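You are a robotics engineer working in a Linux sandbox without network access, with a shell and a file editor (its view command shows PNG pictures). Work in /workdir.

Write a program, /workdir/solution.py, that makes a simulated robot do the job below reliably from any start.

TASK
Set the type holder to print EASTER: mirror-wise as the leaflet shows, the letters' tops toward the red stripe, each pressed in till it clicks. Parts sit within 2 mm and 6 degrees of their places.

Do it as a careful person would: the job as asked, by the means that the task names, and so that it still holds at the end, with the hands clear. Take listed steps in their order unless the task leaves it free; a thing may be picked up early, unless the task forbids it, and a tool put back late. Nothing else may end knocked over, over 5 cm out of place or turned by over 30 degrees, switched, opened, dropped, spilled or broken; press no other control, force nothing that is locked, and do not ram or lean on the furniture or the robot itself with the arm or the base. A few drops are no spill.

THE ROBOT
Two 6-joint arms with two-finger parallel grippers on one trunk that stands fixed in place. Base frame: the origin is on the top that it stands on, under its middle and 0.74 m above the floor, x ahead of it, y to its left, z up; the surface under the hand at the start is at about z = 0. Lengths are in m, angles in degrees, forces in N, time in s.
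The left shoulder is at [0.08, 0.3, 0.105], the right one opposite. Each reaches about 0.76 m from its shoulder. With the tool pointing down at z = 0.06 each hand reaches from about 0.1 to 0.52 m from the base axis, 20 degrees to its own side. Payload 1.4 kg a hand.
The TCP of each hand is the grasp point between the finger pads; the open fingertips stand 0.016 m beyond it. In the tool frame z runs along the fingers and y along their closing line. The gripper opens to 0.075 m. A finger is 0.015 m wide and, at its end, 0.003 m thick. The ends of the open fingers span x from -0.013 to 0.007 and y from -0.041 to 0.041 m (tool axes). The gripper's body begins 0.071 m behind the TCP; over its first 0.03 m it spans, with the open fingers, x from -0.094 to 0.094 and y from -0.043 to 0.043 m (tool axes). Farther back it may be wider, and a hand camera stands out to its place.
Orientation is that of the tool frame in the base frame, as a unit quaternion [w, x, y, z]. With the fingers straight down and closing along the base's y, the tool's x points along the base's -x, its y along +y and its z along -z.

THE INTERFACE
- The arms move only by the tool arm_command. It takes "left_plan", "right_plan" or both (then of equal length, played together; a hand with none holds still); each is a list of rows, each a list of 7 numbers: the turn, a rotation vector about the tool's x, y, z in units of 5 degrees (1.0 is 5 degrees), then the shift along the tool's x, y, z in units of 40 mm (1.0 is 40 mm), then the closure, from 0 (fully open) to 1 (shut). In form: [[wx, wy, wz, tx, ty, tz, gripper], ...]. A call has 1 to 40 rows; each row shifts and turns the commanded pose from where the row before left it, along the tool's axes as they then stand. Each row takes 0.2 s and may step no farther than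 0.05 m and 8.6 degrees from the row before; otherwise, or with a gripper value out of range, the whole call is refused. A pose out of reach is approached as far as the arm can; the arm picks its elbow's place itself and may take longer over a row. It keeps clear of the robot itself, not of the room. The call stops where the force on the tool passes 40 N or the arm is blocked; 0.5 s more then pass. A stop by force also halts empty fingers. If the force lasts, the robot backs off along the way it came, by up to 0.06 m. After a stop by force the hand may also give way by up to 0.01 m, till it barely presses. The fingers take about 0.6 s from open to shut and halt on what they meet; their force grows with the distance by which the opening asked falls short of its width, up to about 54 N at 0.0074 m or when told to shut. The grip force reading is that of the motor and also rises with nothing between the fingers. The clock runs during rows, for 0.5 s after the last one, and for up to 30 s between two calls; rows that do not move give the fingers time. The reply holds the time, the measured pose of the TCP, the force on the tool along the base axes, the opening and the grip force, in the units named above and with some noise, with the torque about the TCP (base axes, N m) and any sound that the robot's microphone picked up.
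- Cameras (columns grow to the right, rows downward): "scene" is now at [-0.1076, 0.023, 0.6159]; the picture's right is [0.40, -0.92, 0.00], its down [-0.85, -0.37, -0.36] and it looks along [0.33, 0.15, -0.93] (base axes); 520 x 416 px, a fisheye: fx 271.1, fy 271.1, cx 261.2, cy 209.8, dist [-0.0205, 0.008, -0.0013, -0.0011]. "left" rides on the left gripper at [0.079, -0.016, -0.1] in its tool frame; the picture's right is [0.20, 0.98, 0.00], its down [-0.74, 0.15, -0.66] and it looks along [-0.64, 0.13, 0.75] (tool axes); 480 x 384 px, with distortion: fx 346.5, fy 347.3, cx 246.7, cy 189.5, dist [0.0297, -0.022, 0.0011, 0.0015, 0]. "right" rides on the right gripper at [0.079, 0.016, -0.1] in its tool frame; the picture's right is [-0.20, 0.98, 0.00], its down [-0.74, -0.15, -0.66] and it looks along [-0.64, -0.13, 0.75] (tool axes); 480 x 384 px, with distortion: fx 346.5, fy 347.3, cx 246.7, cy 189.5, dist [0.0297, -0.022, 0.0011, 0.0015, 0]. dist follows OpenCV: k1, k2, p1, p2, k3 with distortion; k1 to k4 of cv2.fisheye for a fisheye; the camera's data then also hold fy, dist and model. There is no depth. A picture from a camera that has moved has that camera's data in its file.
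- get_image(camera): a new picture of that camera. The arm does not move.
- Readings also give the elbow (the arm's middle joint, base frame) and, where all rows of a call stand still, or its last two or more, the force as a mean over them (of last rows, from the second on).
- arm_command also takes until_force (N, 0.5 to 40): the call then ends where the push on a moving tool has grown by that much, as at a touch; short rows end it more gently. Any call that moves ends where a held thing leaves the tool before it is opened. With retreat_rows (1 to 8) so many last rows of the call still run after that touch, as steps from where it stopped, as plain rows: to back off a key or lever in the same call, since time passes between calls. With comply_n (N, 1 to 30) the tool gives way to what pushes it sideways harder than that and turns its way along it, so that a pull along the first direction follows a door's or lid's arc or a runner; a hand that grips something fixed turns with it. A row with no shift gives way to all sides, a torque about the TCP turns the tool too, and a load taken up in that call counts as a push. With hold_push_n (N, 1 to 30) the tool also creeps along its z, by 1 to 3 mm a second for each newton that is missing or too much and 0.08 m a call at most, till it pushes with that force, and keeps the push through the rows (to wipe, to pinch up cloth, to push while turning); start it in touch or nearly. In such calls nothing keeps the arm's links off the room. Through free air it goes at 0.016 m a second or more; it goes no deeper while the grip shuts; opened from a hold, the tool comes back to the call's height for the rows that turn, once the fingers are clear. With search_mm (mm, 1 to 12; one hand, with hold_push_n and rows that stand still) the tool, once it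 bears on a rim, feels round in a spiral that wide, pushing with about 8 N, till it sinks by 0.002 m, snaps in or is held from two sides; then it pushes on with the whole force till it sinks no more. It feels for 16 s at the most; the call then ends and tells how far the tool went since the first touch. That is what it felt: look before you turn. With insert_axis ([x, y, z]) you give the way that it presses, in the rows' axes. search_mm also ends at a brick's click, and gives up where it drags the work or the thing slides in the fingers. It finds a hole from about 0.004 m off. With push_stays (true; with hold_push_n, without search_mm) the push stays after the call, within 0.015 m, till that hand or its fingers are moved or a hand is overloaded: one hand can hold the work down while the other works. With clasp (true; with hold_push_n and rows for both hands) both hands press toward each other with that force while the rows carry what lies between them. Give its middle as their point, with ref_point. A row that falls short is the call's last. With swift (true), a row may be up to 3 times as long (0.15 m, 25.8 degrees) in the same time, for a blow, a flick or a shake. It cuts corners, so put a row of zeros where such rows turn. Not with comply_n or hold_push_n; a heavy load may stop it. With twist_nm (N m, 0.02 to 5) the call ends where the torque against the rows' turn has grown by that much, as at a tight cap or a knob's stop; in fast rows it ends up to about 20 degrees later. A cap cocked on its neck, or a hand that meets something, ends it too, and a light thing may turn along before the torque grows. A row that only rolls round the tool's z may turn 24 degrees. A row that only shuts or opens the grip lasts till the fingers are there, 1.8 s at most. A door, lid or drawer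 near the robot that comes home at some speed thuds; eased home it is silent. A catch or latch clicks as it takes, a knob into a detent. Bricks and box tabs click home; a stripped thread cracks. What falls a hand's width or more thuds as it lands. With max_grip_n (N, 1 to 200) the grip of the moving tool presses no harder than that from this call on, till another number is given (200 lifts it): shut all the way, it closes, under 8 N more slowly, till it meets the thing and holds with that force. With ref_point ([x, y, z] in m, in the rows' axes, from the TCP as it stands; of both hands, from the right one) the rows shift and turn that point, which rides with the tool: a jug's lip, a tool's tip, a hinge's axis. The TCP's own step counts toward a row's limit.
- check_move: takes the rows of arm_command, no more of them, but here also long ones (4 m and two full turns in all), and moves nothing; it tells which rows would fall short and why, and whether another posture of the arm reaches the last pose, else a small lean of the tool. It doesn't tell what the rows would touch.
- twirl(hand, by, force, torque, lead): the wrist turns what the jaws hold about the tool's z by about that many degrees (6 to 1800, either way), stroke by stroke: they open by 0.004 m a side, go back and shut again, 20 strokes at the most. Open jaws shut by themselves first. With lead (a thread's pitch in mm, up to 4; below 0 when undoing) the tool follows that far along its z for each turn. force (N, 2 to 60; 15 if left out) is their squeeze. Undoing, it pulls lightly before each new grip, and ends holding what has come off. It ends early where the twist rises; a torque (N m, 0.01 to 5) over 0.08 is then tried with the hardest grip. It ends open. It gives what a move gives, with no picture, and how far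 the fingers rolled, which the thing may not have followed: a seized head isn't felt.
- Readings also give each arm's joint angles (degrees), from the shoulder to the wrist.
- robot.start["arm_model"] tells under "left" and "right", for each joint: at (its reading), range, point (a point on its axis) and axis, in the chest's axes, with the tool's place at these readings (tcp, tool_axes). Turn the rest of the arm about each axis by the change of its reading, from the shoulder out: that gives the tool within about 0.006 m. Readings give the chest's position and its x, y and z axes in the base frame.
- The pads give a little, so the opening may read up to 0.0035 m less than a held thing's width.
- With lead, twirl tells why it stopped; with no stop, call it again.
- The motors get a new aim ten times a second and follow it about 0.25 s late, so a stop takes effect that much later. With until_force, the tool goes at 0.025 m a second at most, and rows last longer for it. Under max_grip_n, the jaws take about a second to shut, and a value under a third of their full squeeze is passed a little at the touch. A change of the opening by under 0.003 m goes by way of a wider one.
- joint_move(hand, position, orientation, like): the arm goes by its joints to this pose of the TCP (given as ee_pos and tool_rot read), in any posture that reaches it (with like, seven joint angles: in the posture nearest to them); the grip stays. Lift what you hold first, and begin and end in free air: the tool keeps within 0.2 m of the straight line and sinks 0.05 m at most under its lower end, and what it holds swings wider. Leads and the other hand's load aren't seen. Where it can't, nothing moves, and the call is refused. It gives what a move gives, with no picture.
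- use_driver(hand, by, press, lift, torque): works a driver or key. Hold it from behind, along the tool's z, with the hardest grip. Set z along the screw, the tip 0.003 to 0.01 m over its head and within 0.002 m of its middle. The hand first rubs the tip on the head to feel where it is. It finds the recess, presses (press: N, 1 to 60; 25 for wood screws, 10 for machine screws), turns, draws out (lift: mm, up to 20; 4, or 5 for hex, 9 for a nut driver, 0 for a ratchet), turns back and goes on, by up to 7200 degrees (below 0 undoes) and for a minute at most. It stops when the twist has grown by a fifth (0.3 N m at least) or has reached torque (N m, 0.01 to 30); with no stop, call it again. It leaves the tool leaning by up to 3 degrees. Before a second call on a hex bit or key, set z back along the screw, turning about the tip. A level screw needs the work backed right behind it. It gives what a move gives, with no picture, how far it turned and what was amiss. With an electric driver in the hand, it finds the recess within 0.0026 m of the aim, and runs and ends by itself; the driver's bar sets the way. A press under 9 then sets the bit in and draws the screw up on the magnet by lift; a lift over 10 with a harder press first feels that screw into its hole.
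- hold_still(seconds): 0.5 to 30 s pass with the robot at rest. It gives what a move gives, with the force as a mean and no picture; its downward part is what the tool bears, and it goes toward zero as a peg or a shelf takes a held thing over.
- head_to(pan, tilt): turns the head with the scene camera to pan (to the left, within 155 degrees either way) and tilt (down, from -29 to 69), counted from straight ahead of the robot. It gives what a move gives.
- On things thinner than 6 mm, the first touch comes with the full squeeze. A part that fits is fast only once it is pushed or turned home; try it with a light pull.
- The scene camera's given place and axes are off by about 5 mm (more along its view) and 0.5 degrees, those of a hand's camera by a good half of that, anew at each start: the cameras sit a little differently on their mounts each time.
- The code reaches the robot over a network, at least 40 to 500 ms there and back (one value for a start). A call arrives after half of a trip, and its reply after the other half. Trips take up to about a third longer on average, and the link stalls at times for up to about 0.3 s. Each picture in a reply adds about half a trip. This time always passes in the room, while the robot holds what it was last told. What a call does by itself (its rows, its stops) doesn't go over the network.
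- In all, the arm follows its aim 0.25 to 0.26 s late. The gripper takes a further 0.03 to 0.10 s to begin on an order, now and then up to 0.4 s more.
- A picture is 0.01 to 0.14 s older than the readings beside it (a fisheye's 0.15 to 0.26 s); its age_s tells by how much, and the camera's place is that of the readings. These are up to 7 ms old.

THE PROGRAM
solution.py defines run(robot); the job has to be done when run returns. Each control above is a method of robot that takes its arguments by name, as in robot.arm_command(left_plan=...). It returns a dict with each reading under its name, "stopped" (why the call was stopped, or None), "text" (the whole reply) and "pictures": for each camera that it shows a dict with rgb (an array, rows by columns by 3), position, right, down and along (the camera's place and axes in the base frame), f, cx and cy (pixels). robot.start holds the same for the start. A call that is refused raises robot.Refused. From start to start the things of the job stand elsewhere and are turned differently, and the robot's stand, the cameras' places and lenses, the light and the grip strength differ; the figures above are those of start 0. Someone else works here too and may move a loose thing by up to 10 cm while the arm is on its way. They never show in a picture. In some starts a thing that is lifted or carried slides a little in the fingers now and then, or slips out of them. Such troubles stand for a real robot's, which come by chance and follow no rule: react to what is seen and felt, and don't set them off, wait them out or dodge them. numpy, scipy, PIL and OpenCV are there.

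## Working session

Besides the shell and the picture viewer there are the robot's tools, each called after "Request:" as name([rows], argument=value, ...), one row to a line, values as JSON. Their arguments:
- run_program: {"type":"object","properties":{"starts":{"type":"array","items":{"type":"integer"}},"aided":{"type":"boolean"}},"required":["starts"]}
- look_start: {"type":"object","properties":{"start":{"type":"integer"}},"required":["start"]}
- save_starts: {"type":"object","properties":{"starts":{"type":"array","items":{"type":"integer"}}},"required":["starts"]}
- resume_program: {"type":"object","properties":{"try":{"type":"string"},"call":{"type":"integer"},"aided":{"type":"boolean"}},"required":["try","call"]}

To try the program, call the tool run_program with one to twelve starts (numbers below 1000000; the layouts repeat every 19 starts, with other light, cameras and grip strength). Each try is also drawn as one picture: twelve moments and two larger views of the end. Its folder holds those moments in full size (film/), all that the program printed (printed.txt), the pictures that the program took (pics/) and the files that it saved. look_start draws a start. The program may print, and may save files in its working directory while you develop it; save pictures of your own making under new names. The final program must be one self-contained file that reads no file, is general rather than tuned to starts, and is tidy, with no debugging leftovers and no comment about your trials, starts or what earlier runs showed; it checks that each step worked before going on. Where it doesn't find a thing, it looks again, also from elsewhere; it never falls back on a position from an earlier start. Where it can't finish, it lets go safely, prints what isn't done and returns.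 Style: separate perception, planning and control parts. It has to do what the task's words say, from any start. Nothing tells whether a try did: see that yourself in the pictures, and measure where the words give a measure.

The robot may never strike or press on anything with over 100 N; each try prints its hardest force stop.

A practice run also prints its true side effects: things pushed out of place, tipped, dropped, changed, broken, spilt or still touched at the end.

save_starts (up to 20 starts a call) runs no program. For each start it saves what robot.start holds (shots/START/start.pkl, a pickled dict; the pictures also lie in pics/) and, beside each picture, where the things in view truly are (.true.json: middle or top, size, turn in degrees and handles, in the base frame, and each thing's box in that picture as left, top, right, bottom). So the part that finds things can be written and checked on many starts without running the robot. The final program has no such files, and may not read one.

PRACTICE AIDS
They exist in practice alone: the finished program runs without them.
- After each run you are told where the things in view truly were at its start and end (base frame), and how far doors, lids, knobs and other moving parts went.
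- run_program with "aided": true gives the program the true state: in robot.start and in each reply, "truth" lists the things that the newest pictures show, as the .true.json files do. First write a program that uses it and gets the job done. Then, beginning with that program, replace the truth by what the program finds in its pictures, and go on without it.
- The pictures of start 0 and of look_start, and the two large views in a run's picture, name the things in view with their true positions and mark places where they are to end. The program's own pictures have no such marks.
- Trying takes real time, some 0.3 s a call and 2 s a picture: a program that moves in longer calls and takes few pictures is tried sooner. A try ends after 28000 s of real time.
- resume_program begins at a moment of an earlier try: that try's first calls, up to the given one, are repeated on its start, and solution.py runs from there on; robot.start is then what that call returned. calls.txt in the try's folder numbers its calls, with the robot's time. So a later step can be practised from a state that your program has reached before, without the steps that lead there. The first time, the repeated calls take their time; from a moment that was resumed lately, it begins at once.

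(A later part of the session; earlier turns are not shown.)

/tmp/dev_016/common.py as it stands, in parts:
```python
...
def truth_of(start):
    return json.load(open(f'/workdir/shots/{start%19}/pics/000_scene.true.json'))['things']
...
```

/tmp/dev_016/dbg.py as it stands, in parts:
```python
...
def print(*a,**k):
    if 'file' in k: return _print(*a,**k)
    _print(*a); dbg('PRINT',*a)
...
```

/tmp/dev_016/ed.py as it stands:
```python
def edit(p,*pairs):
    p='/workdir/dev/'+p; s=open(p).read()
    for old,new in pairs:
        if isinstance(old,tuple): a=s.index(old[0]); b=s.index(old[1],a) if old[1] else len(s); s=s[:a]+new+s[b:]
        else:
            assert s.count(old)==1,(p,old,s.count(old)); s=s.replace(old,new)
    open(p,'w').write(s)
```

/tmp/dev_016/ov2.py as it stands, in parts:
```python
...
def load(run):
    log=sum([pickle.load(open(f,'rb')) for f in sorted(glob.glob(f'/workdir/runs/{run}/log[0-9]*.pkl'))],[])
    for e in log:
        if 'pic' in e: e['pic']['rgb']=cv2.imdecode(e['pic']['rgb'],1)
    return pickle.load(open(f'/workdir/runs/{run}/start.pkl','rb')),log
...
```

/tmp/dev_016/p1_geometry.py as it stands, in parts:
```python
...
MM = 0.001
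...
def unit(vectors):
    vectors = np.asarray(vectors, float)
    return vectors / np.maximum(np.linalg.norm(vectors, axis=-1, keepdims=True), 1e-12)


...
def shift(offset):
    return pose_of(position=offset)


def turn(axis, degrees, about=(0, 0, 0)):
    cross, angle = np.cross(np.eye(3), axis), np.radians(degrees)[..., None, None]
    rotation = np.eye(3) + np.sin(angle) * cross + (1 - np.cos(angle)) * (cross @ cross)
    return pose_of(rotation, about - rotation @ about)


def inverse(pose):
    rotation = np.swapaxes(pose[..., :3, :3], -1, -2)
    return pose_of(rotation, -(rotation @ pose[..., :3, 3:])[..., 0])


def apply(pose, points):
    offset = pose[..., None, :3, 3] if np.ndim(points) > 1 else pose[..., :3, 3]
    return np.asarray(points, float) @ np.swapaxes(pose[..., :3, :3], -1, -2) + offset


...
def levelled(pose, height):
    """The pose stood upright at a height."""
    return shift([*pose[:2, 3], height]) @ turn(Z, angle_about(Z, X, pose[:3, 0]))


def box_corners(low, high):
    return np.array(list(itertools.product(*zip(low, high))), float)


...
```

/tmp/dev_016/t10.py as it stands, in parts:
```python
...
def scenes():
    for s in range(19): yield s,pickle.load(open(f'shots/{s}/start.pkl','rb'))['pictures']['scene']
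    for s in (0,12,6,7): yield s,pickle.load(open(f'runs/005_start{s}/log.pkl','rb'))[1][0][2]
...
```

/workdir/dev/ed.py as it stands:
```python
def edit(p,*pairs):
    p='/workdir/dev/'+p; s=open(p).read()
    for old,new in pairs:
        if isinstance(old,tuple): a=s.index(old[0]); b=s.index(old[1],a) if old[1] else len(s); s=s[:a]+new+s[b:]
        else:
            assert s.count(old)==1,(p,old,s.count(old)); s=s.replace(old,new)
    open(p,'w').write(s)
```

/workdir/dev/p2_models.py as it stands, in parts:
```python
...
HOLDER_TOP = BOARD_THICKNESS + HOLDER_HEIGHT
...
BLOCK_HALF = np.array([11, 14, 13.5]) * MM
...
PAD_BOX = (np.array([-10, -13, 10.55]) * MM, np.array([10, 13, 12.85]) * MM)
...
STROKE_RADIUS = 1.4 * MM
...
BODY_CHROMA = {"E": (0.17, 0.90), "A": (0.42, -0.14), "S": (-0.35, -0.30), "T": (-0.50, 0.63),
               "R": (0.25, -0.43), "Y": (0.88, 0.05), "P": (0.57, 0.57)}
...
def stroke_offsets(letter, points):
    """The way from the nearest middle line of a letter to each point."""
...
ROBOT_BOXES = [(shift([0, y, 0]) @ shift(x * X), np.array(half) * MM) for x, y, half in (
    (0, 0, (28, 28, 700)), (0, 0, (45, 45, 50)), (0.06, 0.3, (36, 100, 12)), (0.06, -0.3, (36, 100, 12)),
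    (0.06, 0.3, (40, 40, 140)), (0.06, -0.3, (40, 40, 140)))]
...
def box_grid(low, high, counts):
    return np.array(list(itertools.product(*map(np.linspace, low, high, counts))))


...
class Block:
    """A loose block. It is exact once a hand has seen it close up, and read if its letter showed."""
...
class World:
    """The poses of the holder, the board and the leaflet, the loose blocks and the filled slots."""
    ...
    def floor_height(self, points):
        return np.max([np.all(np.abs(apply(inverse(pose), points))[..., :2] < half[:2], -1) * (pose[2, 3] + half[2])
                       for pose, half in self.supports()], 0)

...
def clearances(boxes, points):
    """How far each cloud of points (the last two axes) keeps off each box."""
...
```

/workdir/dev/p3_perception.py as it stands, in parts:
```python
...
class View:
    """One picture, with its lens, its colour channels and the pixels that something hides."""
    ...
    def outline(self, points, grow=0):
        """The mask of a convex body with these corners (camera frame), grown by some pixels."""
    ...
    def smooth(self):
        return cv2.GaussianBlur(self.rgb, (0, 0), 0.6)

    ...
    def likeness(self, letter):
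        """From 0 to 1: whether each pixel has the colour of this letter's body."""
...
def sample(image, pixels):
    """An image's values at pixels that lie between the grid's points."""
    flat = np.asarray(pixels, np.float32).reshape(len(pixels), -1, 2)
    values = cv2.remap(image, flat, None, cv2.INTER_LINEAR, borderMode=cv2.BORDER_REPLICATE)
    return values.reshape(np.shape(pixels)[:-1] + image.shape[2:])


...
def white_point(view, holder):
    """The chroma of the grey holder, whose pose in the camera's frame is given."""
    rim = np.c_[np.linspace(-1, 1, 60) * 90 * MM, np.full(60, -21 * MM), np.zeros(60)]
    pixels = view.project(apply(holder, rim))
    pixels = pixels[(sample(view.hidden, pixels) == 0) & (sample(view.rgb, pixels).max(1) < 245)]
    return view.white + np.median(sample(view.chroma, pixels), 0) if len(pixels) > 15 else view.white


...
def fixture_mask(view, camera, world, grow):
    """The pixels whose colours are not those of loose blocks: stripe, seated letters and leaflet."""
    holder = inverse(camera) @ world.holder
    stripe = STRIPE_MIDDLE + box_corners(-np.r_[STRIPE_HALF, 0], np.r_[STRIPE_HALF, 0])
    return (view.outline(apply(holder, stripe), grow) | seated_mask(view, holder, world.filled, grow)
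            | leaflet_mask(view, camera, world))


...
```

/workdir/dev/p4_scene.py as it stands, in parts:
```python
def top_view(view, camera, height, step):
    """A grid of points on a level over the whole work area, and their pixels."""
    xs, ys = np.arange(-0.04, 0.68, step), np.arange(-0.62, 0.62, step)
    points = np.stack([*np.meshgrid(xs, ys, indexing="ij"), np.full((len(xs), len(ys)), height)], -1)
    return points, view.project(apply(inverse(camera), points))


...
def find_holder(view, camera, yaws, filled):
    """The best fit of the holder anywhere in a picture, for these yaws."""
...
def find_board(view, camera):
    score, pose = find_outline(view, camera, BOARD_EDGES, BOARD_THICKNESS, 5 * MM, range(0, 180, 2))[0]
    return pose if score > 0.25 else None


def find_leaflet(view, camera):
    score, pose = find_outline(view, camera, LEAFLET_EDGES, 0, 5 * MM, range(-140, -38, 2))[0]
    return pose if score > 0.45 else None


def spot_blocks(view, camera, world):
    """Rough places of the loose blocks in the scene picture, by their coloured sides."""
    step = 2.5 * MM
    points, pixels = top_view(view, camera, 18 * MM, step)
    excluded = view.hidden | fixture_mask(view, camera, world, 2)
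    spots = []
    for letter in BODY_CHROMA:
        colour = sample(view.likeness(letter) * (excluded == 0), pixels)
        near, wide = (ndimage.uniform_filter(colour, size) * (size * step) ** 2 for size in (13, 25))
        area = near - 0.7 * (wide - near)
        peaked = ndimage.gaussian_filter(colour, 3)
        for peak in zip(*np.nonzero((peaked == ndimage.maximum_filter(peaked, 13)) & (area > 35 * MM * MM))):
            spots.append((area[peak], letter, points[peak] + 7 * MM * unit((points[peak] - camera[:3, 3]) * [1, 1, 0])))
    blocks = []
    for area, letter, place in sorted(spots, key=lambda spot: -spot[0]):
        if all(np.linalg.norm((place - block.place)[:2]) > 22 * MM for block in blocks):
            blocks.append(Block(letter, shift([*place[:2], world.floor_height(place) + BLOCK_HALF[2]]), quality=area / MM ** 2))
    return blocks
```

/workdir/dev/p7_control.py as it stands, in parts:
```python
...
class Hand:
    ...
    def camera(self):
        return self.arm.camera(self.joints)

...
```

View /workdir/view/m.png

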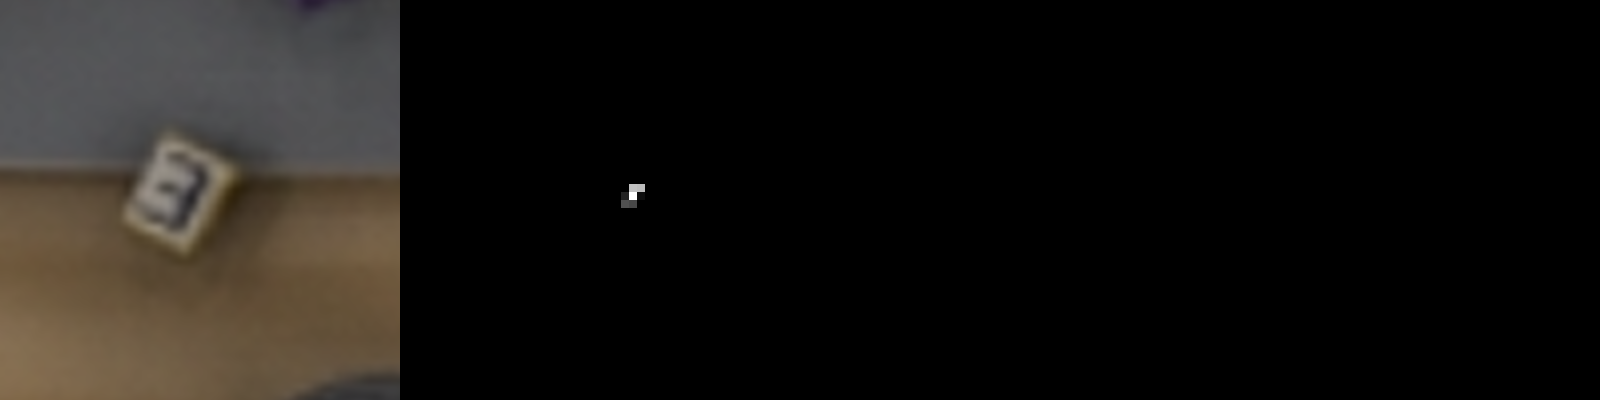

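```bash
cd /workdir/dev; python3 - <<'E'
from ed import edit
edit('p4_scene.py',(('def spot_blocks',None),'''def colour_spots(view, pixels, excluded, step):
    """Patches of a body's colour in a top view, as (area, letter, grid index)."""
    spots = []
    for letter in BODY_CHROMA:
        colour = sample(view.likeness(letter) * (excluded == 0), pixels)
        near, wide = (ndimage.uniform_filter(colour, size) * (size * step) ** 2 for size in (13, 25))
        area = near - 0.7 * (wide - near)
        peaked = ndimage.gaussian_filter(colour, 3)
        peaks = (peaked == ndimage.maximum_filter(peaked, 13)) & (area > 35 * MM * MM)
        spots += [(area[peak], letter, peak) for peak in zip(*np.nonzero(peaks))]
    return spots


@functools.cache
def face_patterns(letter, step):
    """How a letter on its pale pad looks from above, at all yaws; each has mean 0 and norm 1."""
    reach = int(20 * MM / step)
    grid = box_grid([-reach * step] * 2 + [0], [reach * step] * 2 + [0], (2 * reach + 1, 2 * reach + 1, 1))
    patterns = []
    for points in apply(turn(Z, np.arange(0, 360, 15)), grid)[..., :2]:
        pad = np.clip((PAD_BOX[1][:2] - np.abs(points)).min(1) / step + 0.5, 0, 1)
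        ink = np.clip((STROKE_RADIUS - np.linalg.norm(stroke_offsets(letter, points), axis=1)) / step + 0.5, 0, 1)
        pattern = pad * (np.average(ink, weights=pad) - ink)
        patterns.append(np.float32(unit(ndimage.gaussian_filter(pattern.reshape(2 * reach + 1, -1), 0.7).ravel())).reshape(2 * reach + 1, -1))
    return patterns


def face_spots(view, pixels, excluded, step):
    light = sample(np.log(view.smooth.mean(2) + 12), pixels)
    light = light - ndimage.gaussian_filter(light, 4 * MM / step)
    energy = np.sqrt(ndimage.uniform_filter(light ** 2, 11) * 121)
    scores = np.array([np.max([cv2.filter2D(light, -1, pattern) for pattern in face_patterns(letter, step)], 0) for letter in BODY_CHROMA])
    return scores*(sample(excluded,pixels)==0), energy


def spot_blocks(view, camera, world):
    """Rough places of the loose blocks in the scene picture, by their coloured sides."""
    step = 2.5 * MM
    points, pixels = top_view(view, camera, 18 * MM, step)
    excluded = view.hidden | fixture_mask(view, camera, world, 2)
    blocks = []
    for area, letter, peak in sorted(colour_spots(view, pixels, excluded, step), key=lambda spot: -spot[0]):
        place = points[peak] + 7 * MM * unit((points[peak] - camera[:3, 3]) * [1, 1, 0])
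        if all(np.linalg.norm((place - block.place)[:2]) > 22 * MM for block in blocks):
            blocks.append(Block(letter, shift([*place[:2], world.floor_height(place) + BLOCK_HALF[2]]), quality=area / MM ** 2))
    return blocks
'''))
E
cat > t24.py <<'E'
from ov2 import *
# cache first-survey scene pictures
out=[]
for d in sorted(glob.glob('/workdir/runs/01[4568]_*')):
    run=d.split('/')[-1]; st,log=load(run); sc=[e for e in log if e['side']=='scene']
    e=sc[1]; v=View(e['pic']); fit=find_holder(v,v.read_pose,np.arange(-100,-79,5),set()); white=white_point(v,fit.pose); v=View(e['pic'],white)
    w=World(levelled(v.read_pose@fit.pose,HOLDER_TOP),find_board(v,v.read_pose),find_leaflet(v,v.read_pose))
    out.append((run,e['pic'],white,dict(holder=w.holder,board=w.board,leaflet=w.leaflet))); load.cache_clear()
pickle.dump(out,open('/workdir/dev/scenes.pkl','wb'))
E
python3 t24.py; cat > t25.py <<'E'
from ov2 import *
for run,pic,white,w in pickle.load(open('/workdir/dev/scenes.pkl','rb')):
    v=View(pic,white); w=World(**w); cam=v.read_pose; step=2*MM; t=time.time()
    points,pixels=top_view(v,cam,27*MM,step); ex=v.hidden|fixture_mask(v,cam,w,2)|v.outline(apply(inverse(cam)@w.holder,box_corners([-.1,-.033,-.022],[.1,.033,0])))
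    sc,en=face_spots(v,pixels,ex,step); b=sc.max(0); bl=spot_blocks(v,cam,w); t=time.time()-t
    pk=(b==ndimage.maximum_filter(b,13))&(b>0.45)&(b>0.45*en)&(np.linalg.norm((points-w.holder[:3,3])[...,:2],axis=2)<0.5)
    s=int(run.split('start')[1]); T=[x for x in truth_of(s) if 'block' in x['name']]; o=[];f=[]
    for p in zip(*np.nonzero(pk)):
        q=points[p]; m=[x for x in T if np.linalg.norm(q[:2]-x['centre'][:2])<0.025]; c=[x for x in bl if np.linalg.norm((x.place-q)[:2])<0.025]
        L=list(BODY_CHROMA)[sc[(slice(None),)+p].argmax()]
        if m or c: o.append('%s%s%.1f/%.2f%s'%(m[0]['name'][7] if m else c[0].letter.lower(),L,b[p],b[p]/en[p],'' if c else '*'))
        else: f.append('%s%.1f/%.2f(%d,%d)'%(L,b[p],b[p]/en[p],q[0]*1e3,q[1]*1e3))
    miss=[x['name'][7] for x in T if not any(np.linalg.norm(y.place[:2]-x['centre'][:2])<0.025 for y in bl)]
    print(run[4:].replace('start',''),'L%d'%(s%19),'miss',*miss,'|',*o,'| F',*f)
E
python3 t25.py | cut -c1-260
```

```text
20 L1 miss | eT0.8/0.73* eT1.0/0.72 tE0.8/0.60 tT1.1/0.66 pP0.5/0.70 pT0.5/0.69 pP0.6/0.69 eA0.5/0.76 eE0.5/0.82 sP0.5/0.73 sP0.5/0.58 aE0.8/0.65 yT0.5/0.61 aA1.0/0.82 yT0.7/0.64 yY0.7/0.68 rP0.6/0.65 rR0.6/0.69 | F T0.6/0.60(-38,-21) T0.8/0.72(0,-27) T1.0/0.7
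26 L7 miss | pT0.5/0.62 pP0.8/0.81 yT0.8/0.65 yY0.8/0.68 tT0.7/0.69 tT0.7/0.71 aA0.9/0.82 eE0.7/0.77 sS0.5/0.75 eE0.6/0.82 rA0.6/0.76 | F T1.3/0.80(-7,-27) T1.1/0.80(-1,36) T1.1/0.80(28,-293) T0.6/0.74(30,294) E0.6/0.63(32,-227) E0.5/0.60(34,234) T1.2/0.75(36,
29 L10 miss | tE0.8/0.67 tT0.8/0.65 eE0.7/0.86 aA1.0/0.78 pE0.5/0.60 pP0.5/0.66 rP0.7/0.67 eT0.6/0.69 rA0.6/0.73 eE0.6/0.84 sT0.7/0.66 yT0.6/0.58 yP0.6/0.66 | F T0.6/0.61(-31,-43) T1.1/0.80(-7,26) Y0.7/0.73(-1,-35) T1.0/0.76(30,-305) T0.6/0.67(32,-371) Y0.7/0.
36 L17 miss | sT0.5/0.64* sT0.5/0.73 eT0.7/0.59 eE1.1/0.87 sT0.5/0.82 eY0.8/0.73* rR0.9/0.80 pP0.5/0.64 pP0.8/0.87 tT0.9/0.71 yP0.6/0.63 yY0.7/0.70 aP0.5/0.67 aA0.8/0.84 eT0.6/0.67 | F P0.5/0.59(-40,32) T1.4/0.80(-3,-25) T1.0/0.79(-3,38) T0.7/0.78(30,302) T0.9
24 L5 miss | eT0.7/0.69 eE0.8/0.77 aT0.8/0.67 aY0.9/0.80 pT0.7/0.68 pP0.7/0.75 rR0.6/0.78 tY0.7/0.67 tT0.8/0.68 eT0.6/0.67 eT0.6/0.64 yT0.6/0.66 yY0.7/0.73 sP0.5/0.64 | F A0.7/0.62(-40,-37) A0.7/0.73(-23,-27) T1.1/0.81(-9,34) T0.8/0.75(12,-19) T1.0/0.78(24,-29
25 L6 miss | rR1.0/0.84 tT0.8/0.71 eE0.9/0.89 pP0.5/0.59 pP0.8/0.78 eE0.8/0.82 yT0.5/0.58 yT0.6/0.64 yY0.7/0.69 aA0.8/0.82 sP0.5/0.60 sS0.5/0.72 | F A1.1/0.82(-17,26) T1.2/0.80(-5,-37) T1.0/0.77(26,-309) T0.8/0.76(28,298) E0.5/0.66(30,-245) T0.6/0.74(30,342) T
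28 L9 miss | aY1.3/0.82 tP0.7/0.71 tT0.7/0.70 eE0.7/0.81 rE0.5/0.61 rP0.6/0.64 pP0.5/0.61 rP0.8/0.74 pP0.6/0.74 yT0.7/0.61 yP0.7/0.71 sS0.5/0.68 | F T1.0/0.79(-9,38) T1.0/0.78(-7,-27) T0.6/0.69(26,-345) T0.8/0.73(26,-305) A0.7/0.69(28,-375) E0.6/0.63(28,-241) 
30 L11 miss | tT1.0/0.73 pT0.6/0.64 rR0.9/0.79 pP0.7/0.72 aA0.6/0.71 sS0.7/0.68 aA1.0/0.89 yP0.7/0.64 yY0.9/0.75 eE0.7/0.89 eE0.7/0.72 | F A1.0/0.82(-19,30) T1.6/0.79(-7,-33) T0.7/0.77(26,-333) T0.9/0.76(26,-303) T0.6/0.68(26,258) T0.7/0.67(28,-367) A0.6/0.68(
31 L12 miss | aA1.1/0.94 sT0.6/0.64 sS0.7/0.85 eT0.6/0.65 eE0.7/0.77 pP0.6/0.71 pP0.7/0.71 yP0.7/0.65 yY0.7/0.70 rY0.5/0.80 eT0.5/0.69 tT0.6/0.61 | F T1.0/0.78(-7,36) T1.2/0.83(-3,-29) T0.5/0.66(28,282) T0.6/0.70(30,376) T1.1/0.77(32,-301) T0.6/0.63(32,-237) E
32 L13 miss | aA1.4/0.87 eE1.0/0.90 rR0.9/0.81 pP0.6/0.77 tT0.7/0.79 yY0.8/0.75 eT0.7/0.64 sT0.7/0.67 | F T1.1/0.73(-11,-35) T1.0/0.78(-11,28) T1.0/0.77(22,-301) Y0.7/0.73(24,-347) T0.9/0.67(24,-203) E0.6/0.64(26,-237) E0.6/0.64(26,230) T1.3/0.77(28,28) A1.0/0
33 L14 miss | pT0.6/0.63 pP1.0/0.84 sS0.7/0.71 tP0.8/0.74 eT0.7/0.70 tT0.7/0.63 yP0.8/0.69 yY0.9/0.71 aT0.7/0.62 aA0.9/0.84 eP0.6/0.64 rP0.7/0.68 rY0.8/0.66 eE0.6/0.91 | F T1.2/0.76(-11,34) T1.0/0.72(-7,-31) T1.0/0.76(8,-19) T1.0/0.75(24,-299) T0.7/0.72(26,-34
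34 L15 miss | eE0.8/0.92 sS0.7/0.73 pP0.6/0.59 aA1.0/0.86 pP0.7/0.67 pT0.6/0.72 yT0.5/0.61 tP0.6/0.61 yP0.6/0.70 yY0.5/0.67 tT0.7/0.67 rA0.5/0.72 eE0.6/0.91 | F A1.0/0.78(-17,30) T1.4/0.79(-5,-33) T0.7/0.74(28,-345) T1.0/0.77(28,-305) T0.6/0.65(28,-239) T0.6/0
35 L16 miss | rT0.7/0.69 eT1.1/0.72 rR1.0/0.85 eE1.0/0.75 pT0.5/0.67 pP0.9/0.78 pT0.5/0.64 yT0.7/0.65 sT0.7/0.69 yP0.7/0.67 yY0.7/0.75 aT0.7/0.66 eT0.6/0.68 aA1.1/0.81 eA0.6/0.66 eE1.0/0.79 tP0.8/0.74 tT0.8/0.76 | F P0.6/0.53(-38,-23) Y0.7/0.66(-7,-31) T1.2/0.
37 L18 miss | eE0.8/0.91 rT0.5/0.70 sT0.5/0.61 eE0.6/0.84 rR0.7/0.81 sS0.6/0.64 sT0.5/0.61 pP0.5/0.78 yT0.5/0.60 tT0.6/0.75 aA0.8/0.84 yP0.6/0.63 | F T1.2/0.84(-1,-27) T0.9/0.83(-1,38) T0.9/0.80(28,-293) T0.7/0.74(30,-357) T0.6/0.74(30,-335) T0.6/0.65(30,-231)
48 L10 miss | tE0.8/0.64 eE0.7/0.88 aE0.7/0.67 aY1.0/0.81 pT0.5/0.66 pP0.6/0.79 rP0.5/0.65 eP0.5/0.64 rA0.6/0.80 eE0.5/0.77 sT0.6/0.69 yT0.6/0.64 sT0.6/0.68 yP0.5/0.71 yY0.5/0.70 | F T1.1/0.76(-7,32) T0.8/0.82(0,-33) T0.7/0.67(30,202) T0.6/0.70(32,-343) T0.8/0
38 L0 miss | eT1.0/0.60 eE1.2/0.79 sT0.7/0.64 sS0.9/0.85 aA1.3/0.88 eE1.0/0.97 eY0.5/0.69 pP0.9/0.90 rS0.6/0.70 rR0.8/0.83 yY1.1/0.79 yT0.7/0.71 tT0.6/0.61 tT0.8/0.69 | F T1.1/0.79(-21,36) T1.1/0.83(-17,-29) Y0.6/0.71(14,278) Y0.5/0.69(14,320) T0.8/0.74(16,-30
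39 L1 miss | eP0.5/0.65* eT0.5/0.70 eT0.6/0.65 tT1.0/0.69 pP0.6/0.68 pP0.9/0.79 eE0.6/0.84 sT0.6/0.71 sP0.6/0.64 sS0.6/0.69 aA1.0/0.87 yY0.8/0.66 yT0.8/0.71 rR0.5/0.67 | F T1.4/0.83(-9,-33) T1.1/0.79(-9,30) T0.9/0.76(24,-303) Y0.7/0.71(26,-349) T0.8/0.67(26,-2
40 L2 miss | tT0.7/0.66 tT0.8/0.68 eT0.8/0.70 rR0.5/0.67 pP0.5/0.68 yP0.6/0.67 yY0.5/0.62 aT0.6/0.75 eT0.5/0.73 | F T1.5/0.82(-11,-27) T1.1/0.85(-7,38) T0.6/0.65(24,248) T1.1/0.77(26,-301) T0.7/0.64(26,-235) T0.6/0.68(28,-365) T0.7/0.75(28,-345) T1.1/0.82(28,-
41 L3 miss | rY0.6/0.65* eE0.6/0.79 eE0.7/0.80 pE0.5/0.56 pP0.5/0.69 pP0.6/0.76 sA0.5/0.73 yT0.5/0.65 sP0.5/0.64 yY0.5/0.68 sT0.6/0.64 tP0.6/0.72 aA0.6/0.76 | F A0.6/0.61(-38,20) A0.8/0.78(-15,30) T1.5/0.79(-5,-33) T1.2/0.80(28,-299) T0.6/0.67(30,-363) Y0.6/0.
42 L4 miss | aA1.1/0.82 pP0.7/0.67 pP0.7/0.67 rP0.5/0.62 rR0.7/0.82 eA0.5/0.67 sY0.6/0.73 yT0.8/0.61 eE0.6/0.76 sS0.6/0.70 eT0.6/0.69 eE0.6/0.76 yA0.6/0.67 yT0.8/0.70 tP0.5/0.63 tP0.5/0.64 tT0.7/0.72 | F T1.6/0.76(-11,-23) T1.3/0.83(-9,42) T1.3/0.72(12,-11) T0
46 L8 miss | tT0.8/0.70* tT0.8/0.78* aT0.7/0.71 eE0.5/0.68 eE0.8/0.85 eT0.7/0.72 eE0.8/0.87 pT0.6/0.72 pP0.7/0.83 sE0.6/0.59 yT0.6/0.68 yY0.7/0.71 sS0.6/0.72 rT0.6/0.66 rR0.6/0.81 | F A0.8/0.82(-21,-27) T0.9/0.78(-11,36) T0.7/0.68(22,282) T0.7/0.72(22,302) T0.
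47 L9 miss | aA1.1/0.86 eE0.6/0.69 tP0.7/0.70 tT0.8/0.71 eE0.7/0.79 rP0.6/0.62 rR0.9/0.77 pP0.5/0.69 pP0.7/0.86 yP0.8/0.68 yY0.8/0.74 sT0.5/0.62 eE0.5/0.90 sS0.6/0.70 | F T1.1/0.80(-7,34) T1.1/0.75(-3,-31) T0.8/0.75(28,-303) T0.6/0.63(28,-239) T0.8/0.68(30,-37
53 L15 miss | eE0.9/0.95 sS0.9/0.84 aA1.0/0.92 pP0.8/0.83 pT0.5/0.70 yT0.6/0.67 tP0.7/0.67 yP0.7/0.64 yY0.7/0.72 tT0.7/0.67 rP0.5/0.65 rA0.6/0.67 eE0.5/0.84 | F T1.3/0.81(-11,-25) T1.2/0.83(-11,40) T0.7/0.73(22,-341) T1.0/0.75(22,-301) Y0.8/0.71(22,-269) T0.6/
54 L16 miss | rT0.6/0.65 rR0.9/0.81 eT1.3/0.77 eE0.9/0.68 eP0.5/0.58 pT0.6/0.67 pP0.8/0.77 yT0.6/0.67 yP0.5/0.71 yY0.6/0.75 sT0.8/0.71 aY1.2/0.80 eA0.6/0.65 eE0.9/0.69 tT0.7/0.71 | F P0.7/0.59(-38,-31) T1.1/0.81(-5,28) T0.9/0.72(-1,-37) T1.1/0.74(32,-307) T0.7
55 L17 miss e | sT0.6/0.62* eY0.9/0.69* eE1.1/0.82* sT1.0/0.78 eA0.8/0.70* rR1.2/0.85 pT0.7/0.64 pP1.1/0.85 tT0.9/0.70 tT0.9/0.69 yP0.7/0.64 yY0.8/0.70 eT0.6/0.63 eE0.9/0.80 aA0.8/0.82 aE0.6/0.71* | F T1.5/0.81(-11,-29) T1.2/0.81(-9,34) T0.9/0.73(24,-297) Y0.6
67 L10 miss | tT1.2/0.75 eY0.8/0.83 eE0.8/0.93 aA1.3/0.82 pP0.5/0.70 pP0.7/0.73 rP0.7/0.63 rA0.7/0.77 eE0.9/0.86 sT0.8/0.66 yY0.9/0.70 | F P0.7/0.64(-40,-31) T1.2/0.82(-3,28) T0.8/0.68(-1,-37) T0.9/0.74(20,-25) T1.3/0.78(28,-301) T0.7/0.65(30,-373) T0.8/0.73(3
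86 L10 miss | tT1.0/0.67 eE0.8/0.95 aA1.2/0.85 pP0.5/0.65 pP0.7/0.81 rR0.7/0.82 eE0.7/0.93 yP0.7/0.63 sS0.8/0.92 yY0.8/0.75 | F T1.2/0.78(-13,-33) T1.0/0.82(-13,32) T0.9/0.78(22,-307) T0.8/0.67(24,-377) T0.8/0.74(24,-357) Y0.8/0.66(24,202) E0.6/0.66(26,-247) T
103 L8 miss | tT1.2/0.79 aA0.9/0.75 eE1.0/0.90 eT0.7/0.65 eE1.0/0.80 pT0.8/0.77 pA0.6/0.68 pP1.0/0.75 sP0.7/0.56 yY1.1/0.72 yT0.7/0.65 sS0.9/0.82 rT0.9/0.71 | F A0.8/0.76(-25,-35) T1.3/0.83(-13,28) T1.0/0.77(4,-27) T0.7/0.74(20,-351) T1.1/0.77(20,-303) T0.7/0.
104 L9 miss | aA1.1/0.86 tP0.8/0.64 tT0.9/0.77 eE0.9/0.78 rR0.8/0.74 pP0.5/0.66 pP0.7/0.85 yP0.7/0.71 yY0.8/0.78 eE0.5/0.77 | F T1.5/0.78(-7,-29) T0.9/0.80(-7,36) T0.8/0.75(26,-299) T0.7/0.67(28,-367) Y0.7/0.73(28,-345) E0.6/0.64(30,-239) T1.3/0.81(30,-29) T1.
105 L10 miss | tT0.8/0.69 tT0.8/0.66 eE0.7/0.92 aA1.2/0.80 pP0.7/0.83 rA0.5/0.72 eE0.6/0.63 rA0.6/0.73 eE0.7/0.91 sT0.8/0.67 yT0.7/0.68 yY0.8/0.74 | F T0.5/0.64(-29,-29) T1.2/0.82(-7,30) E0.7/0.65(-5,-29) T1.2/0.78(26,-301) T0.6/0.66(26,230) T0.8/0.73(28,-335)
108 L13 miss | aA1.4/0.90 eT0.8/0.65 eE0.9/0.95 rR1.1/0.89 pP0.7/0.83 tT0.6/0.77 yT0.6/0.61 eA0.5/0.66 yP0.7/0.67 yY0.6/0.73 eE0.7/0.83 sT0.7/0.65 | F T1.5/0.79(-7,-35) T1.1/0.83(-5,30) T0.6/0.65(24,236) Y0.8/0.73(28,-347) T1.0/0.72(28,-307) Y0.7/0.65(28,-237)
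110 L15 miss | eE0.9/0.85 eT0.7/0.72 sT0.9/0.71 sS0.9/0.83 pT0.6/0.68 aA0.9/0.86 pP0.7/0.78 yT0.6/0.69 yP0.6/0.65 yY0.7/0.79 tT0.7/0.65 eT0.6/0.73 rT0.5/0.65 rA0.5/0.69 | F T1.2/0.83(-9,34) T1.1/0.73(-7,-33) T1.0/0.79(8,-21) T0.9/0.76(24,-305) T0.9/0.79(24,-28
112 L17 miss e | sT0.7/0.74* eT0.8/0.64* eE1.1/0.86* sT1.2/0.80 rR0.9/0.80 pT0.7/0.65 pP1.0/0.82 tT1.2/0.71 yP0.6/0.64 yY0.8/0.80 aT0.6/0.68 eP0.6/0.64 eE0.8/0.69 aA0.9/0.88 | F A0.9/0.79(-21,36) T1.4/0.77(-11,-27) T0.6/0.74(24,310) T1.0/0.71(28,-305) E0.6/0.5
124 L10 miss | tT0.8/0.70 tE0.8/0.65 eE0.7/0.89 aA1.0/0.80 pP0.6/0.64 pP0.7/0.79 rR0.5/0.69 eE0.5/0.88 sT0.6/0.67 yY0.7/0.69 | F T1.8/0.80(-9,-31) T1.0/0.81(-5,34) T0.8/0.76(24,-337) T1.2/0.77(24,-299) T0.7/0.66(26,-363) E0.8/0.68(28,-229) T1.4/0.82(28,-31) Y0
95 L0 miss | eE1.3/0.85 sS1.1/0.88 aA1.3/0.89 eE0.8/0.90 pP0.6/0.66 pP1.0/0.78 rR0.8/0.84 yP0.6/0.61 yY0.9/0.72 yT0.8/0.68 tT0.8/0.71 | F T1.4/0.75(-9,-33) T1.1/0.75(-7,34) T1.2/0.76(24,-307) T0.6/0.74(24,304) A0.6/0.68(26,-379) A0.6/0.72(26,-353) A0.6/0.69(26
96 L1 miss | eT0.9/0.72* eT1.5/0.76 tE0.8/0.63 tT1.4/0.67 pP0.6/0.68 pA0.7/0.64 pP0.9/0.78 eA0.6/0.72 eE0.7/0.80 sP0.5/0.64 sP0.7/0.62 aP0.9/0.65 sS0.7/0.67 yT0.7/0.68 aA1.2/0.82 yT0.7/0.64 yY0.9/0.77 rR0.8/0.89 | F T1.2/0.81(-11,26) T1.3/0.75(-9,-39) T0.8/0.7
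97 L2 miss | tA0.7/0.66 eT0.9/0.69 tT1.0/0.63 eE1.0/0.88 rT0.5/0.57 rR0.9/0.74 pP0.5/0.68 pP0.7/0.72 yT0.6/0.66 yY0.9/0.74 aA0.8/0.87 eT0.6/0.69 sT0.6/0.75* eT0.6/0.69 | F T1.9/0.83(-9,-23) T1.2/0.81(-9,42) E0.6/0.62(26,246) T1.4/0.80(28,-295) T0.6/0.63(28,-23
98 L3 miss | rT0.8/0.73* eT0.6/0.70 eE0.7/0.82 eE0.5/0.80 pP0.5/0.60 pP0.5/0.76 yT0.7/0.71 tT0.5/0.70 tP0.5/0.67 aA0.6/0.78 aP0.5/0.70 | F T1.0/0.81(-13,26) T0.7/0.75(-5,-39) T1.1/0.77(22,-313) T0.8/0.76(24,-357) T0.6/0.66(24,-211) E0.5/0.68(24,234) E0.6/0.67(
99 L4 miss | aT0.9/0.66 aA1.0/0.78 pA0.7/0.75 pP0.6/0.65 pA0.7/0.73 pP0.8/0.78 rT0.5/0.72 rR0.5/0.78 eE0.5/0.66 yT0.7/0.68 eT0.8/0.73 sS0.5/0.78 yA0.6/0.64 eT0.6/0.75 yY0.7/0.72 tP0.5/0.64 tT0.6/0.63 | F A0.9/0.75(-21,-27) T1.1/0.85(-7,38) T0.5/0.74(24,322) T0
```

```bash
cd /workdir/dev; cat > t25.py <<'E'
from ov2 import *
for run,pic,white,w in pickle.load(open('/workdir/dev/scenes.pkl','rb')):
    v=View(pic,white); w=World(**w); cam=v.read_pose; step=2.5*MM; t=time.time()
    points,pixels=top_view(v,cam,18*MM,step); ex=v.hidden|fixture_mask(v,cam,w,2)|v.outline(apply(inverse(cam)@w.holder,box_corners([-.1,-.033,-.022],[.1,.033,0])))
    sc,en=face_spots(v,pixels,ex,step); b=sc.max(0); n=b/(en+0.02); bl=spot_blocks(v,cam,w); t=time.time()-t
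    pk=(n==ndimage.maximum_filter(n,11))&(b>0.3)&(n>0.68)&(np.linalg.norm((points-w.holder[:3,3])[...,:2],axis=2)<0.5)&(points[...,0]>0.045)
    s=int(run.split('start')[1]); T=[x for x in truth_of(s) if 'block' in x['name']]; o=[];f=[]
    for p in zip(*np.nonzero(pk)):
        q=points[p]; m=[x for x in T if np.linalg.norm(q[:2]-x['centre'][:2])<0.03]; c=[x for x in bl if np.linalg.norm((x.place-q)[:2])<0.03]
        L=list(BODY_CHROMA)[sc[(slice(None),)+p].argmax()]
        if clearances(ROBOT_BOXES,q[None]*[1,1,0]).min()<0.012: continue
        if not c: (o if m else f).append('%s%s%.1f/%.2f(%d,%d)'%(m[0]['name'][7] if m else '',L,b[p],n[p],q[0]*1e3,q[1]*1e3))
    if o or f: print(run[4:].replace('start',''),'L%d'%(s%19),*o,'| F',*f)
print(t)
E
python3 - <<'E'
from ed import edit
edit('p4_scene.py',('energy = np.sqrt(ndimage.uniform_filter(light ** 2, 11) * 121)','energy = np.sqrt(ndimage.uniform_filter(light ** 2, 9) * 81)'))
E
python3 t25.py | cut -c1-200
```

```text
20 L1 eE0.6/0.79(180,54) | F E0.4/0.70(97,-425) R0.3/0.85(120,282) T0.7/0.75(122,-337) P0.8/0.72(122,319) T0.5/0.70(137,-492) T0.8/0.76(137,-307) E1.5/0.79(150,352) T1.0/0.80(162,-350) A0.6/0.77(277,-
26 L7 | F E0.5/0.70(82,-420) T0.9/0.76(117,334) E0.5/0.69(120,-517) E0.5/0.72(125,-542) T0.7/0.69(127,-307) T1.2/0.79(132,314) E1.2/0.76(145,344) T1.0/0.81(150,-350) T0.3/0.69(172,-380) Y0.5/0.74(212,
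29 L10 | F E0.4/0.72(100,-452) T0.6/0.74(115,-347) T0.4/0.73(135,-525) T0.9/0.80(152,-360) T0.4/0.70(170,-380) T0.3/0.75(215,-12) T0.3/0.77(215,19) T0.3/0.73(217,39) T0.4/0.72(252,-592) A0.5/0.72(262,
36 L17 | F E0.5/0.70(97,-435) E0.7/0.73(120,-337) T0.6/0.82(120,94) T0.6/0.71(130,-497) T0.9/0.78(132,324) T0.6/0.77(135,-310) T1.0/0.76(152,364) E0.4/0.71(155,-577) T0.9/0.77(157,-350) T0.4/0.71(185,
24 L5 | F E0.5/0.71(90,-445) T0.4/0.69(117,-502) T0.7/0.75(122,-312) T0.4/0.70(125,-520) E1.4/0.78(130,329) E1.5/0.79(135,344) T1.0/0.81(147,-355) T0.3/0.69(170,-385) E0.3/0.74(205,44) P0.5/0.71(227,-
25 L6 | F T0.5/0.72(75,-425) T0.5/0.68(112,-492) P0.4/0.72(112,-320) T0.7/0.75(127,-322) T1.1/0.77(127,309) T0.3/0.75(145,369) T0.9/0.82(150,-365) T1.0/0.82(152,349) E0.6/0.75(262,-130) T0.5/0.76(317,
28 L9 | F T0.5/0.70(92,-445) T0.5/0.72(105,-475) E0.3/0.70(127,-540) T0.7/0.77(127,-315) E0.3/0.69(132,-555) E0.4/0.68(140,-582) T1.0/0.82(150,-357) Y0.4/0.72(175,-387) T0.5/0.73(237,-582) T0.4/0.69(2
30 L11 | F E0.5/0.70(77,-425) E0.6/0.71(92,-450) E0.4/0.72(110,59) T0.4/0.73(115,94) T0.6/0.69(117,-502) E0.5/0.69(122,-522) T1.2/0.77(125,312) Y0.6/0.69(130,-317) E0.4/0.71(140,-582) E0.5/0.75(145,-6
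31 L12 pT0.3/0.73(272,-135) | F T1.1/0.77(127,322) T0.8/0.77(132,-312) T1.1/0.86(152,367) T0.9/0.78(155,-352) T0.5/0.75(167,389) E0.5/0.74(320,-70) T1.1/0.79(322,529) E0.3/0.69(332,142) T0.5/0.76(497,
32 L13 | F T0.5/0.70(70,-417) E0.6/0.71(85,-442) T0.7/0.72(122,-317) T0.5/0.70(132,-540) E0.5/0.71(135,-557) T1.0/0.79(145,-360) E0.4/0.72(155,-67) T0.4/0.70(157,2) T0.4/0.68(170,-390) T0.3/0.75(225,-
33 L14 aP0.3/0.68(422,-195) | F E0.6/0.72(102,-460) P0.3/0.78(112,282) T0.4/0.69(125,-500) T0.9/0.83(125,-312) T0.5/0.70(135,-520) P0.3/0.72(142,254) T1.1/0.83(150,-355) E0.3/0.69(160,-597) E0.3/0.72(
34 L15 | F E0.5/0.70(87,-445) E0.3/0.70(122,-540) E0.3/0.70(127,-557) T0.7/0.74(127,-317) T0.9/0.80(150,-360) T0.3/0.75(167,-222) T0.3/0.76(167,-200) T0.4/0.70(172,-390) A0.4/0.72(175,-620) P0.5/0.71(
35 L16 eE0.8/0.73(222,-212) | F T0.5/0.71(60,-25) E0.4/0.71(85,-435) T0.4/0.71(95,-450) T0.9/0.77(130,-320) E0.9/0.75(145,-347) T0.9/0.78(152,-362) P0.7/0.76(157,-615) T0.3/0.75(217,-620) Y0.6/0.74(22
37 L18 | F E0.4/0.69(97,-442) T0.7/0.75(125,-305) T0.4/0.69(127,-502) T0.5/0.70(137,-527) T1.0/0.83(150,-345) A0.8/0.77(177,-617) P0.4/0.71(235,-555) A0.5/0.72(250,-540) T0.5/0.79(287,-587) P0.3/0.76(
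48 L10 | F E0.5/0.73(105,-455) T0.4/0.71(137,-520) T0.9/0.80(155,-355) T0.3/0.71(177,-382) T0.5/0.73(257,-582) A0.6/0.75(267,-562) A0.6/0.74(305,-570) T0.4/0.78(307,-607) T0.3/0.77(330,-575) T0.7/0.79
38 L0 | F T0.5/0.71(62,-415) T0.5/0.68(92,-467) T1.3/0.76(112,322) T1.0/0.82(115,-312) T0.8/0.71(117,-337) T1.1/0.83(135,367) T1.2/0.85(137,-355) T0.4/0.70(152,392) Y0.5/0.71(160,-382) E0.5/0.79(247,-
39 L1 | F E0.5/0.69(80,-437) T0.6/0.68(97,-462) T0.5/0.71(115,-502) T0.8/0.73(117,337) T0.8/0.71(125,-317) T0.6/0.71(127,-535) T1.2/0.78(130,317) T0.3/0.76(142,374) E1.1/0.73(145,344) T1.0/0.79(147,-3
40 L2 | F E0.5/0.69(90,-445) T0.7/0.69(102,-462) T0.5/0.70(120,-505) T1.1/0.79(122,324) T0.7/0.74(125,-312) T0.6/0.69(130,-530) E0.5/0.69(132,-547) T0.9/0.78(147,-352) T0.4/0.72(170,-380) P0.4/0.72(24
41 L3 | F E0.5/0.69(92,-442) T0.6/0.69(105,-465) E0.5/0.68(122,-517) E0.5/0.70(127,-535) T0.5/0.71(127,-312) T1.1/0.75(130,309) T0.8/0.78(150,-352) T0.9/0.78(152,349) Y0.3/0.70(172,-380) T0.3/0.72(197
42 L4 tE0.3/0.70(472,-165) tT0.6/0.77(477,-145) | F E0.5/0.69(85,-430) T0.6/0.69(97,-450) T0.6/0.70(117,-497) T0.8/0.79(122,-305) T1.4/0.81(122,324) T0.4/0.79(137,387) T1.0/0.81(145,-345) T1.2/0.84(14
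46 L8 | F E0.4/0.69(90,-440) T0.4/0.71(107,-472) T0.3/0.69(117,-497) T1.4/0.82(122,319) T0.7/0.73(127,-312) T0.4/0.70(130,-527) E0.3/0.70(140,-577) T1.3/0.87(145,362) T0.9/0.81(150,-355) T0.3/0.77(165
47 L9 | F T0.5/0.72(77,-420) T0.5/0.71(107,-467) T0.7/0.73(112,-342) T0.8/0.75(127,-315) T0.4/0.70(132,-530) E0.4/0.70(140,-562) T1.1/0.85(152,-357) T0.3/0.73(205,-452) T0.3/0.70(217,-327) A0.5/0.74(2
53 L15 | F E0.5/0.73(75,-427) T0.8/0.79(120,-310) E0.3/0.69(130,-582) T0.3/0.68(135,-597) T1.0/0.83(142,-352) T0.5/0.70(162,-620) T0.5/0.74(162,-377) T0.3/0.70(180,-425) Y0.5/0.75(225,-567) T0.3/0.77(
54 L16 | F E0.5/0.72(85,-432) E0.4/0.71(100,-455) T0.7/0.71(117,-347) T0.3/0.68(122,-500) T0.8/0.79(135,-322) T1.0/0.82(157,-365) T0.4/0.77(170,-122) T0.5/0.73(175,-387) T0.5/0.70(245,-580) A0.7/0.76(
55 L17 eE0.7/0.68(110,62) eT0.5/0.72(112,34) eT0.4/0.78(112,89) aE0.5/0.73(377,-245) | F E0.5/0.69(77,-422) T0.6/0.70(92,-442) T0.6/0.71(117,-502) T0.7/0.74(122,-310) Y1.6/0.79(127,317) T1.2/0.80(145,
67 L10 | F T0.7/0.75(75,-417) E0.6/0.72(105,-470) A0.4/0.83(120,277) T0.5/0.72(132,-525) T1.0/0.83(152,-362) E0.3/0.69(157,-620) T0.4/0.77(220,-35) T0.5/0.79(220,2) A0.6/0.71(252,-595) A0.7/0.77(267,-
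86 L10 | F T0.6/0.75(67,-425) T0.6/0.70(97,-472) T0.5/0.69(122,-535) E0.5/0.68(130,-565) T1.0/0.82(147,-367) T0.3/0.73(215,-227) Y0.6/0.77(240,-605) A0.7/0.74(255,-587) E0.4/0.69(277,-582) P0.6/0.76(2
103 L8 | F E0.4/0.72(70,-435) T0.5/0.71(92,-467) T0.3/0.71(107,-505) T0.4/0.72(120,-537) T0.8/0.74(122,-325) T1.0/0.76(127,-352) T1.1/0.85(145,-370) T1.4/0.84(145,352) E0.3/0.77(157,-67) T0.3/0.80(162
104 L9 | F E0.5/0.69(92,-445) T0.6/0.72(105,-465) E0.5/0.71(132,-542) T1.1/0.84(150,-355) Y0.3/0.70(192,-620) T0.3/0.76(212,17) T0.5/0.73(240,-575) A0.7/0.76(252,-555) E0.5/0.69(267,-572) T0.6/0.78(29
105 L10 | F T0.6/0.74(75,-420) E0.5/0.71(95,-452) E0.5/0.71(102,-470) T0.4/0.68(117,-500) T0.5/0.72(130,-527) T0.9/0.77(135,-345) T0.9/0.81(150,-360) T0.3/0.69(175,-392) T0.3/0.75(192,-620) E0.3/0.74(
108 L13 | F T0.6/0.69(77,-420) E0.7/0.69(87,-437) T0.7/0.74(125,-315) E0.5/0.71(140,-562) E0.4/0.72(147,-595) E0.4/0.68(150,-620) T0.9/0.77(150,-357) Y0.4/0.72(175,-387) T0.4/0.74(192,-620) T0.3/0.74(
110 L15 | F E0.5/0.73(82,-440) T0.8/0.80(125,-320) E0.3/0.68(135,-582) E0.3/0.68(137,-600) T0.9/0.83(150,-365) T0.3/0.74(165,-347) T0.5/0.74(167,-385) T0.4/0.73(232,-582) A0.6/0.75(245,-562) P0.3/0.69
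112 L17 eE0.8/0.83(112,69) eT0.4/0.72(115,39) eA0.4/0.68(132,59) | F T0.5/0.70(75,-420) T0.5/0.69(100,-457) E0.3/0.71(112,127) T0.4/0.81(115,94) T0.5/0.73(117,-502) E0.5/0.72(120,-517) T0.6/0.77(127,-
124 L10 | F E0.6/0.70(90,-442) T0.7/0.69(102,-462) T0.6/0.69(125,-515) T0.8/0.80(145,-352) T0.3/0.71(172,-390) T0.4/0.75(210,-240) T0.4/0.73(210,-205) T0.4/0.73(210,-172) T0.3/0.70(227,-495) T0.4/0.73
95 L0 | F T0.6/0.74(70,-422) E0.7/0.70(82,-445) T0.9/0.71(127,-322) T1.7/0.78(127,322) T0.9/0.74(132,-350) T1.1/0.83(150,-367) T1.2/0.82(150,364) E0.3/0.78(150,394) T0.5/0.70(172,-397) Y0.5/0.72(172,3
96 L1 eE0.8/0.77(170,42) rT0.4/0.68(400,-92) | F T0.9/0.71(65,-412) E0.4/0.69(75,-440) E0.6/0.70(92,-467) T0.4/0.70(112,-505) T0.9/0.78(122,-325) T0.5/0.71(125,-537) T0.9/0.72(125,332) T1.4/0.77(127,3
97 L2 | F T0.7/0.69(97,-440) T0.7/0.69(107,-465) T1.4/0.78(122,329) T1.1/0.80(130,-307) E0.6/0.71(132,-537) T1.0/0.77(137,-335) T0.9/0.79(152,-350) T0.3/0.74(202,-442) T0.3/0.79(217,-367) T0.3/0.74(21
98 L3 aP0.4/0.71(477,-290) | F E0.4/0.70(82,-452) T0.4/0.70(97,-480) T0.4/0.70(122,-545) T0.8/0.80(147,-370) T0.3/0.75(207,42) T0.3/0.78(207,72) P0.4/0.72(225,-580) A0.5/0.75(240,-565) T0.3/0.73(270,-
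99 L4 | F E1.0/0.75(115,322) T0.4/0.71(122,-512) T0.7/0.76(125,-312) S1.4/0.78(140,354) T1.0/0.82(150,-355) T0.4/0.69(172,-385) A0.7/0.74(247,-555) P0.3/0.71(255,-535) E0.5/0.73(312,39) T0.8/0.77(320,
1.051990032196045
```

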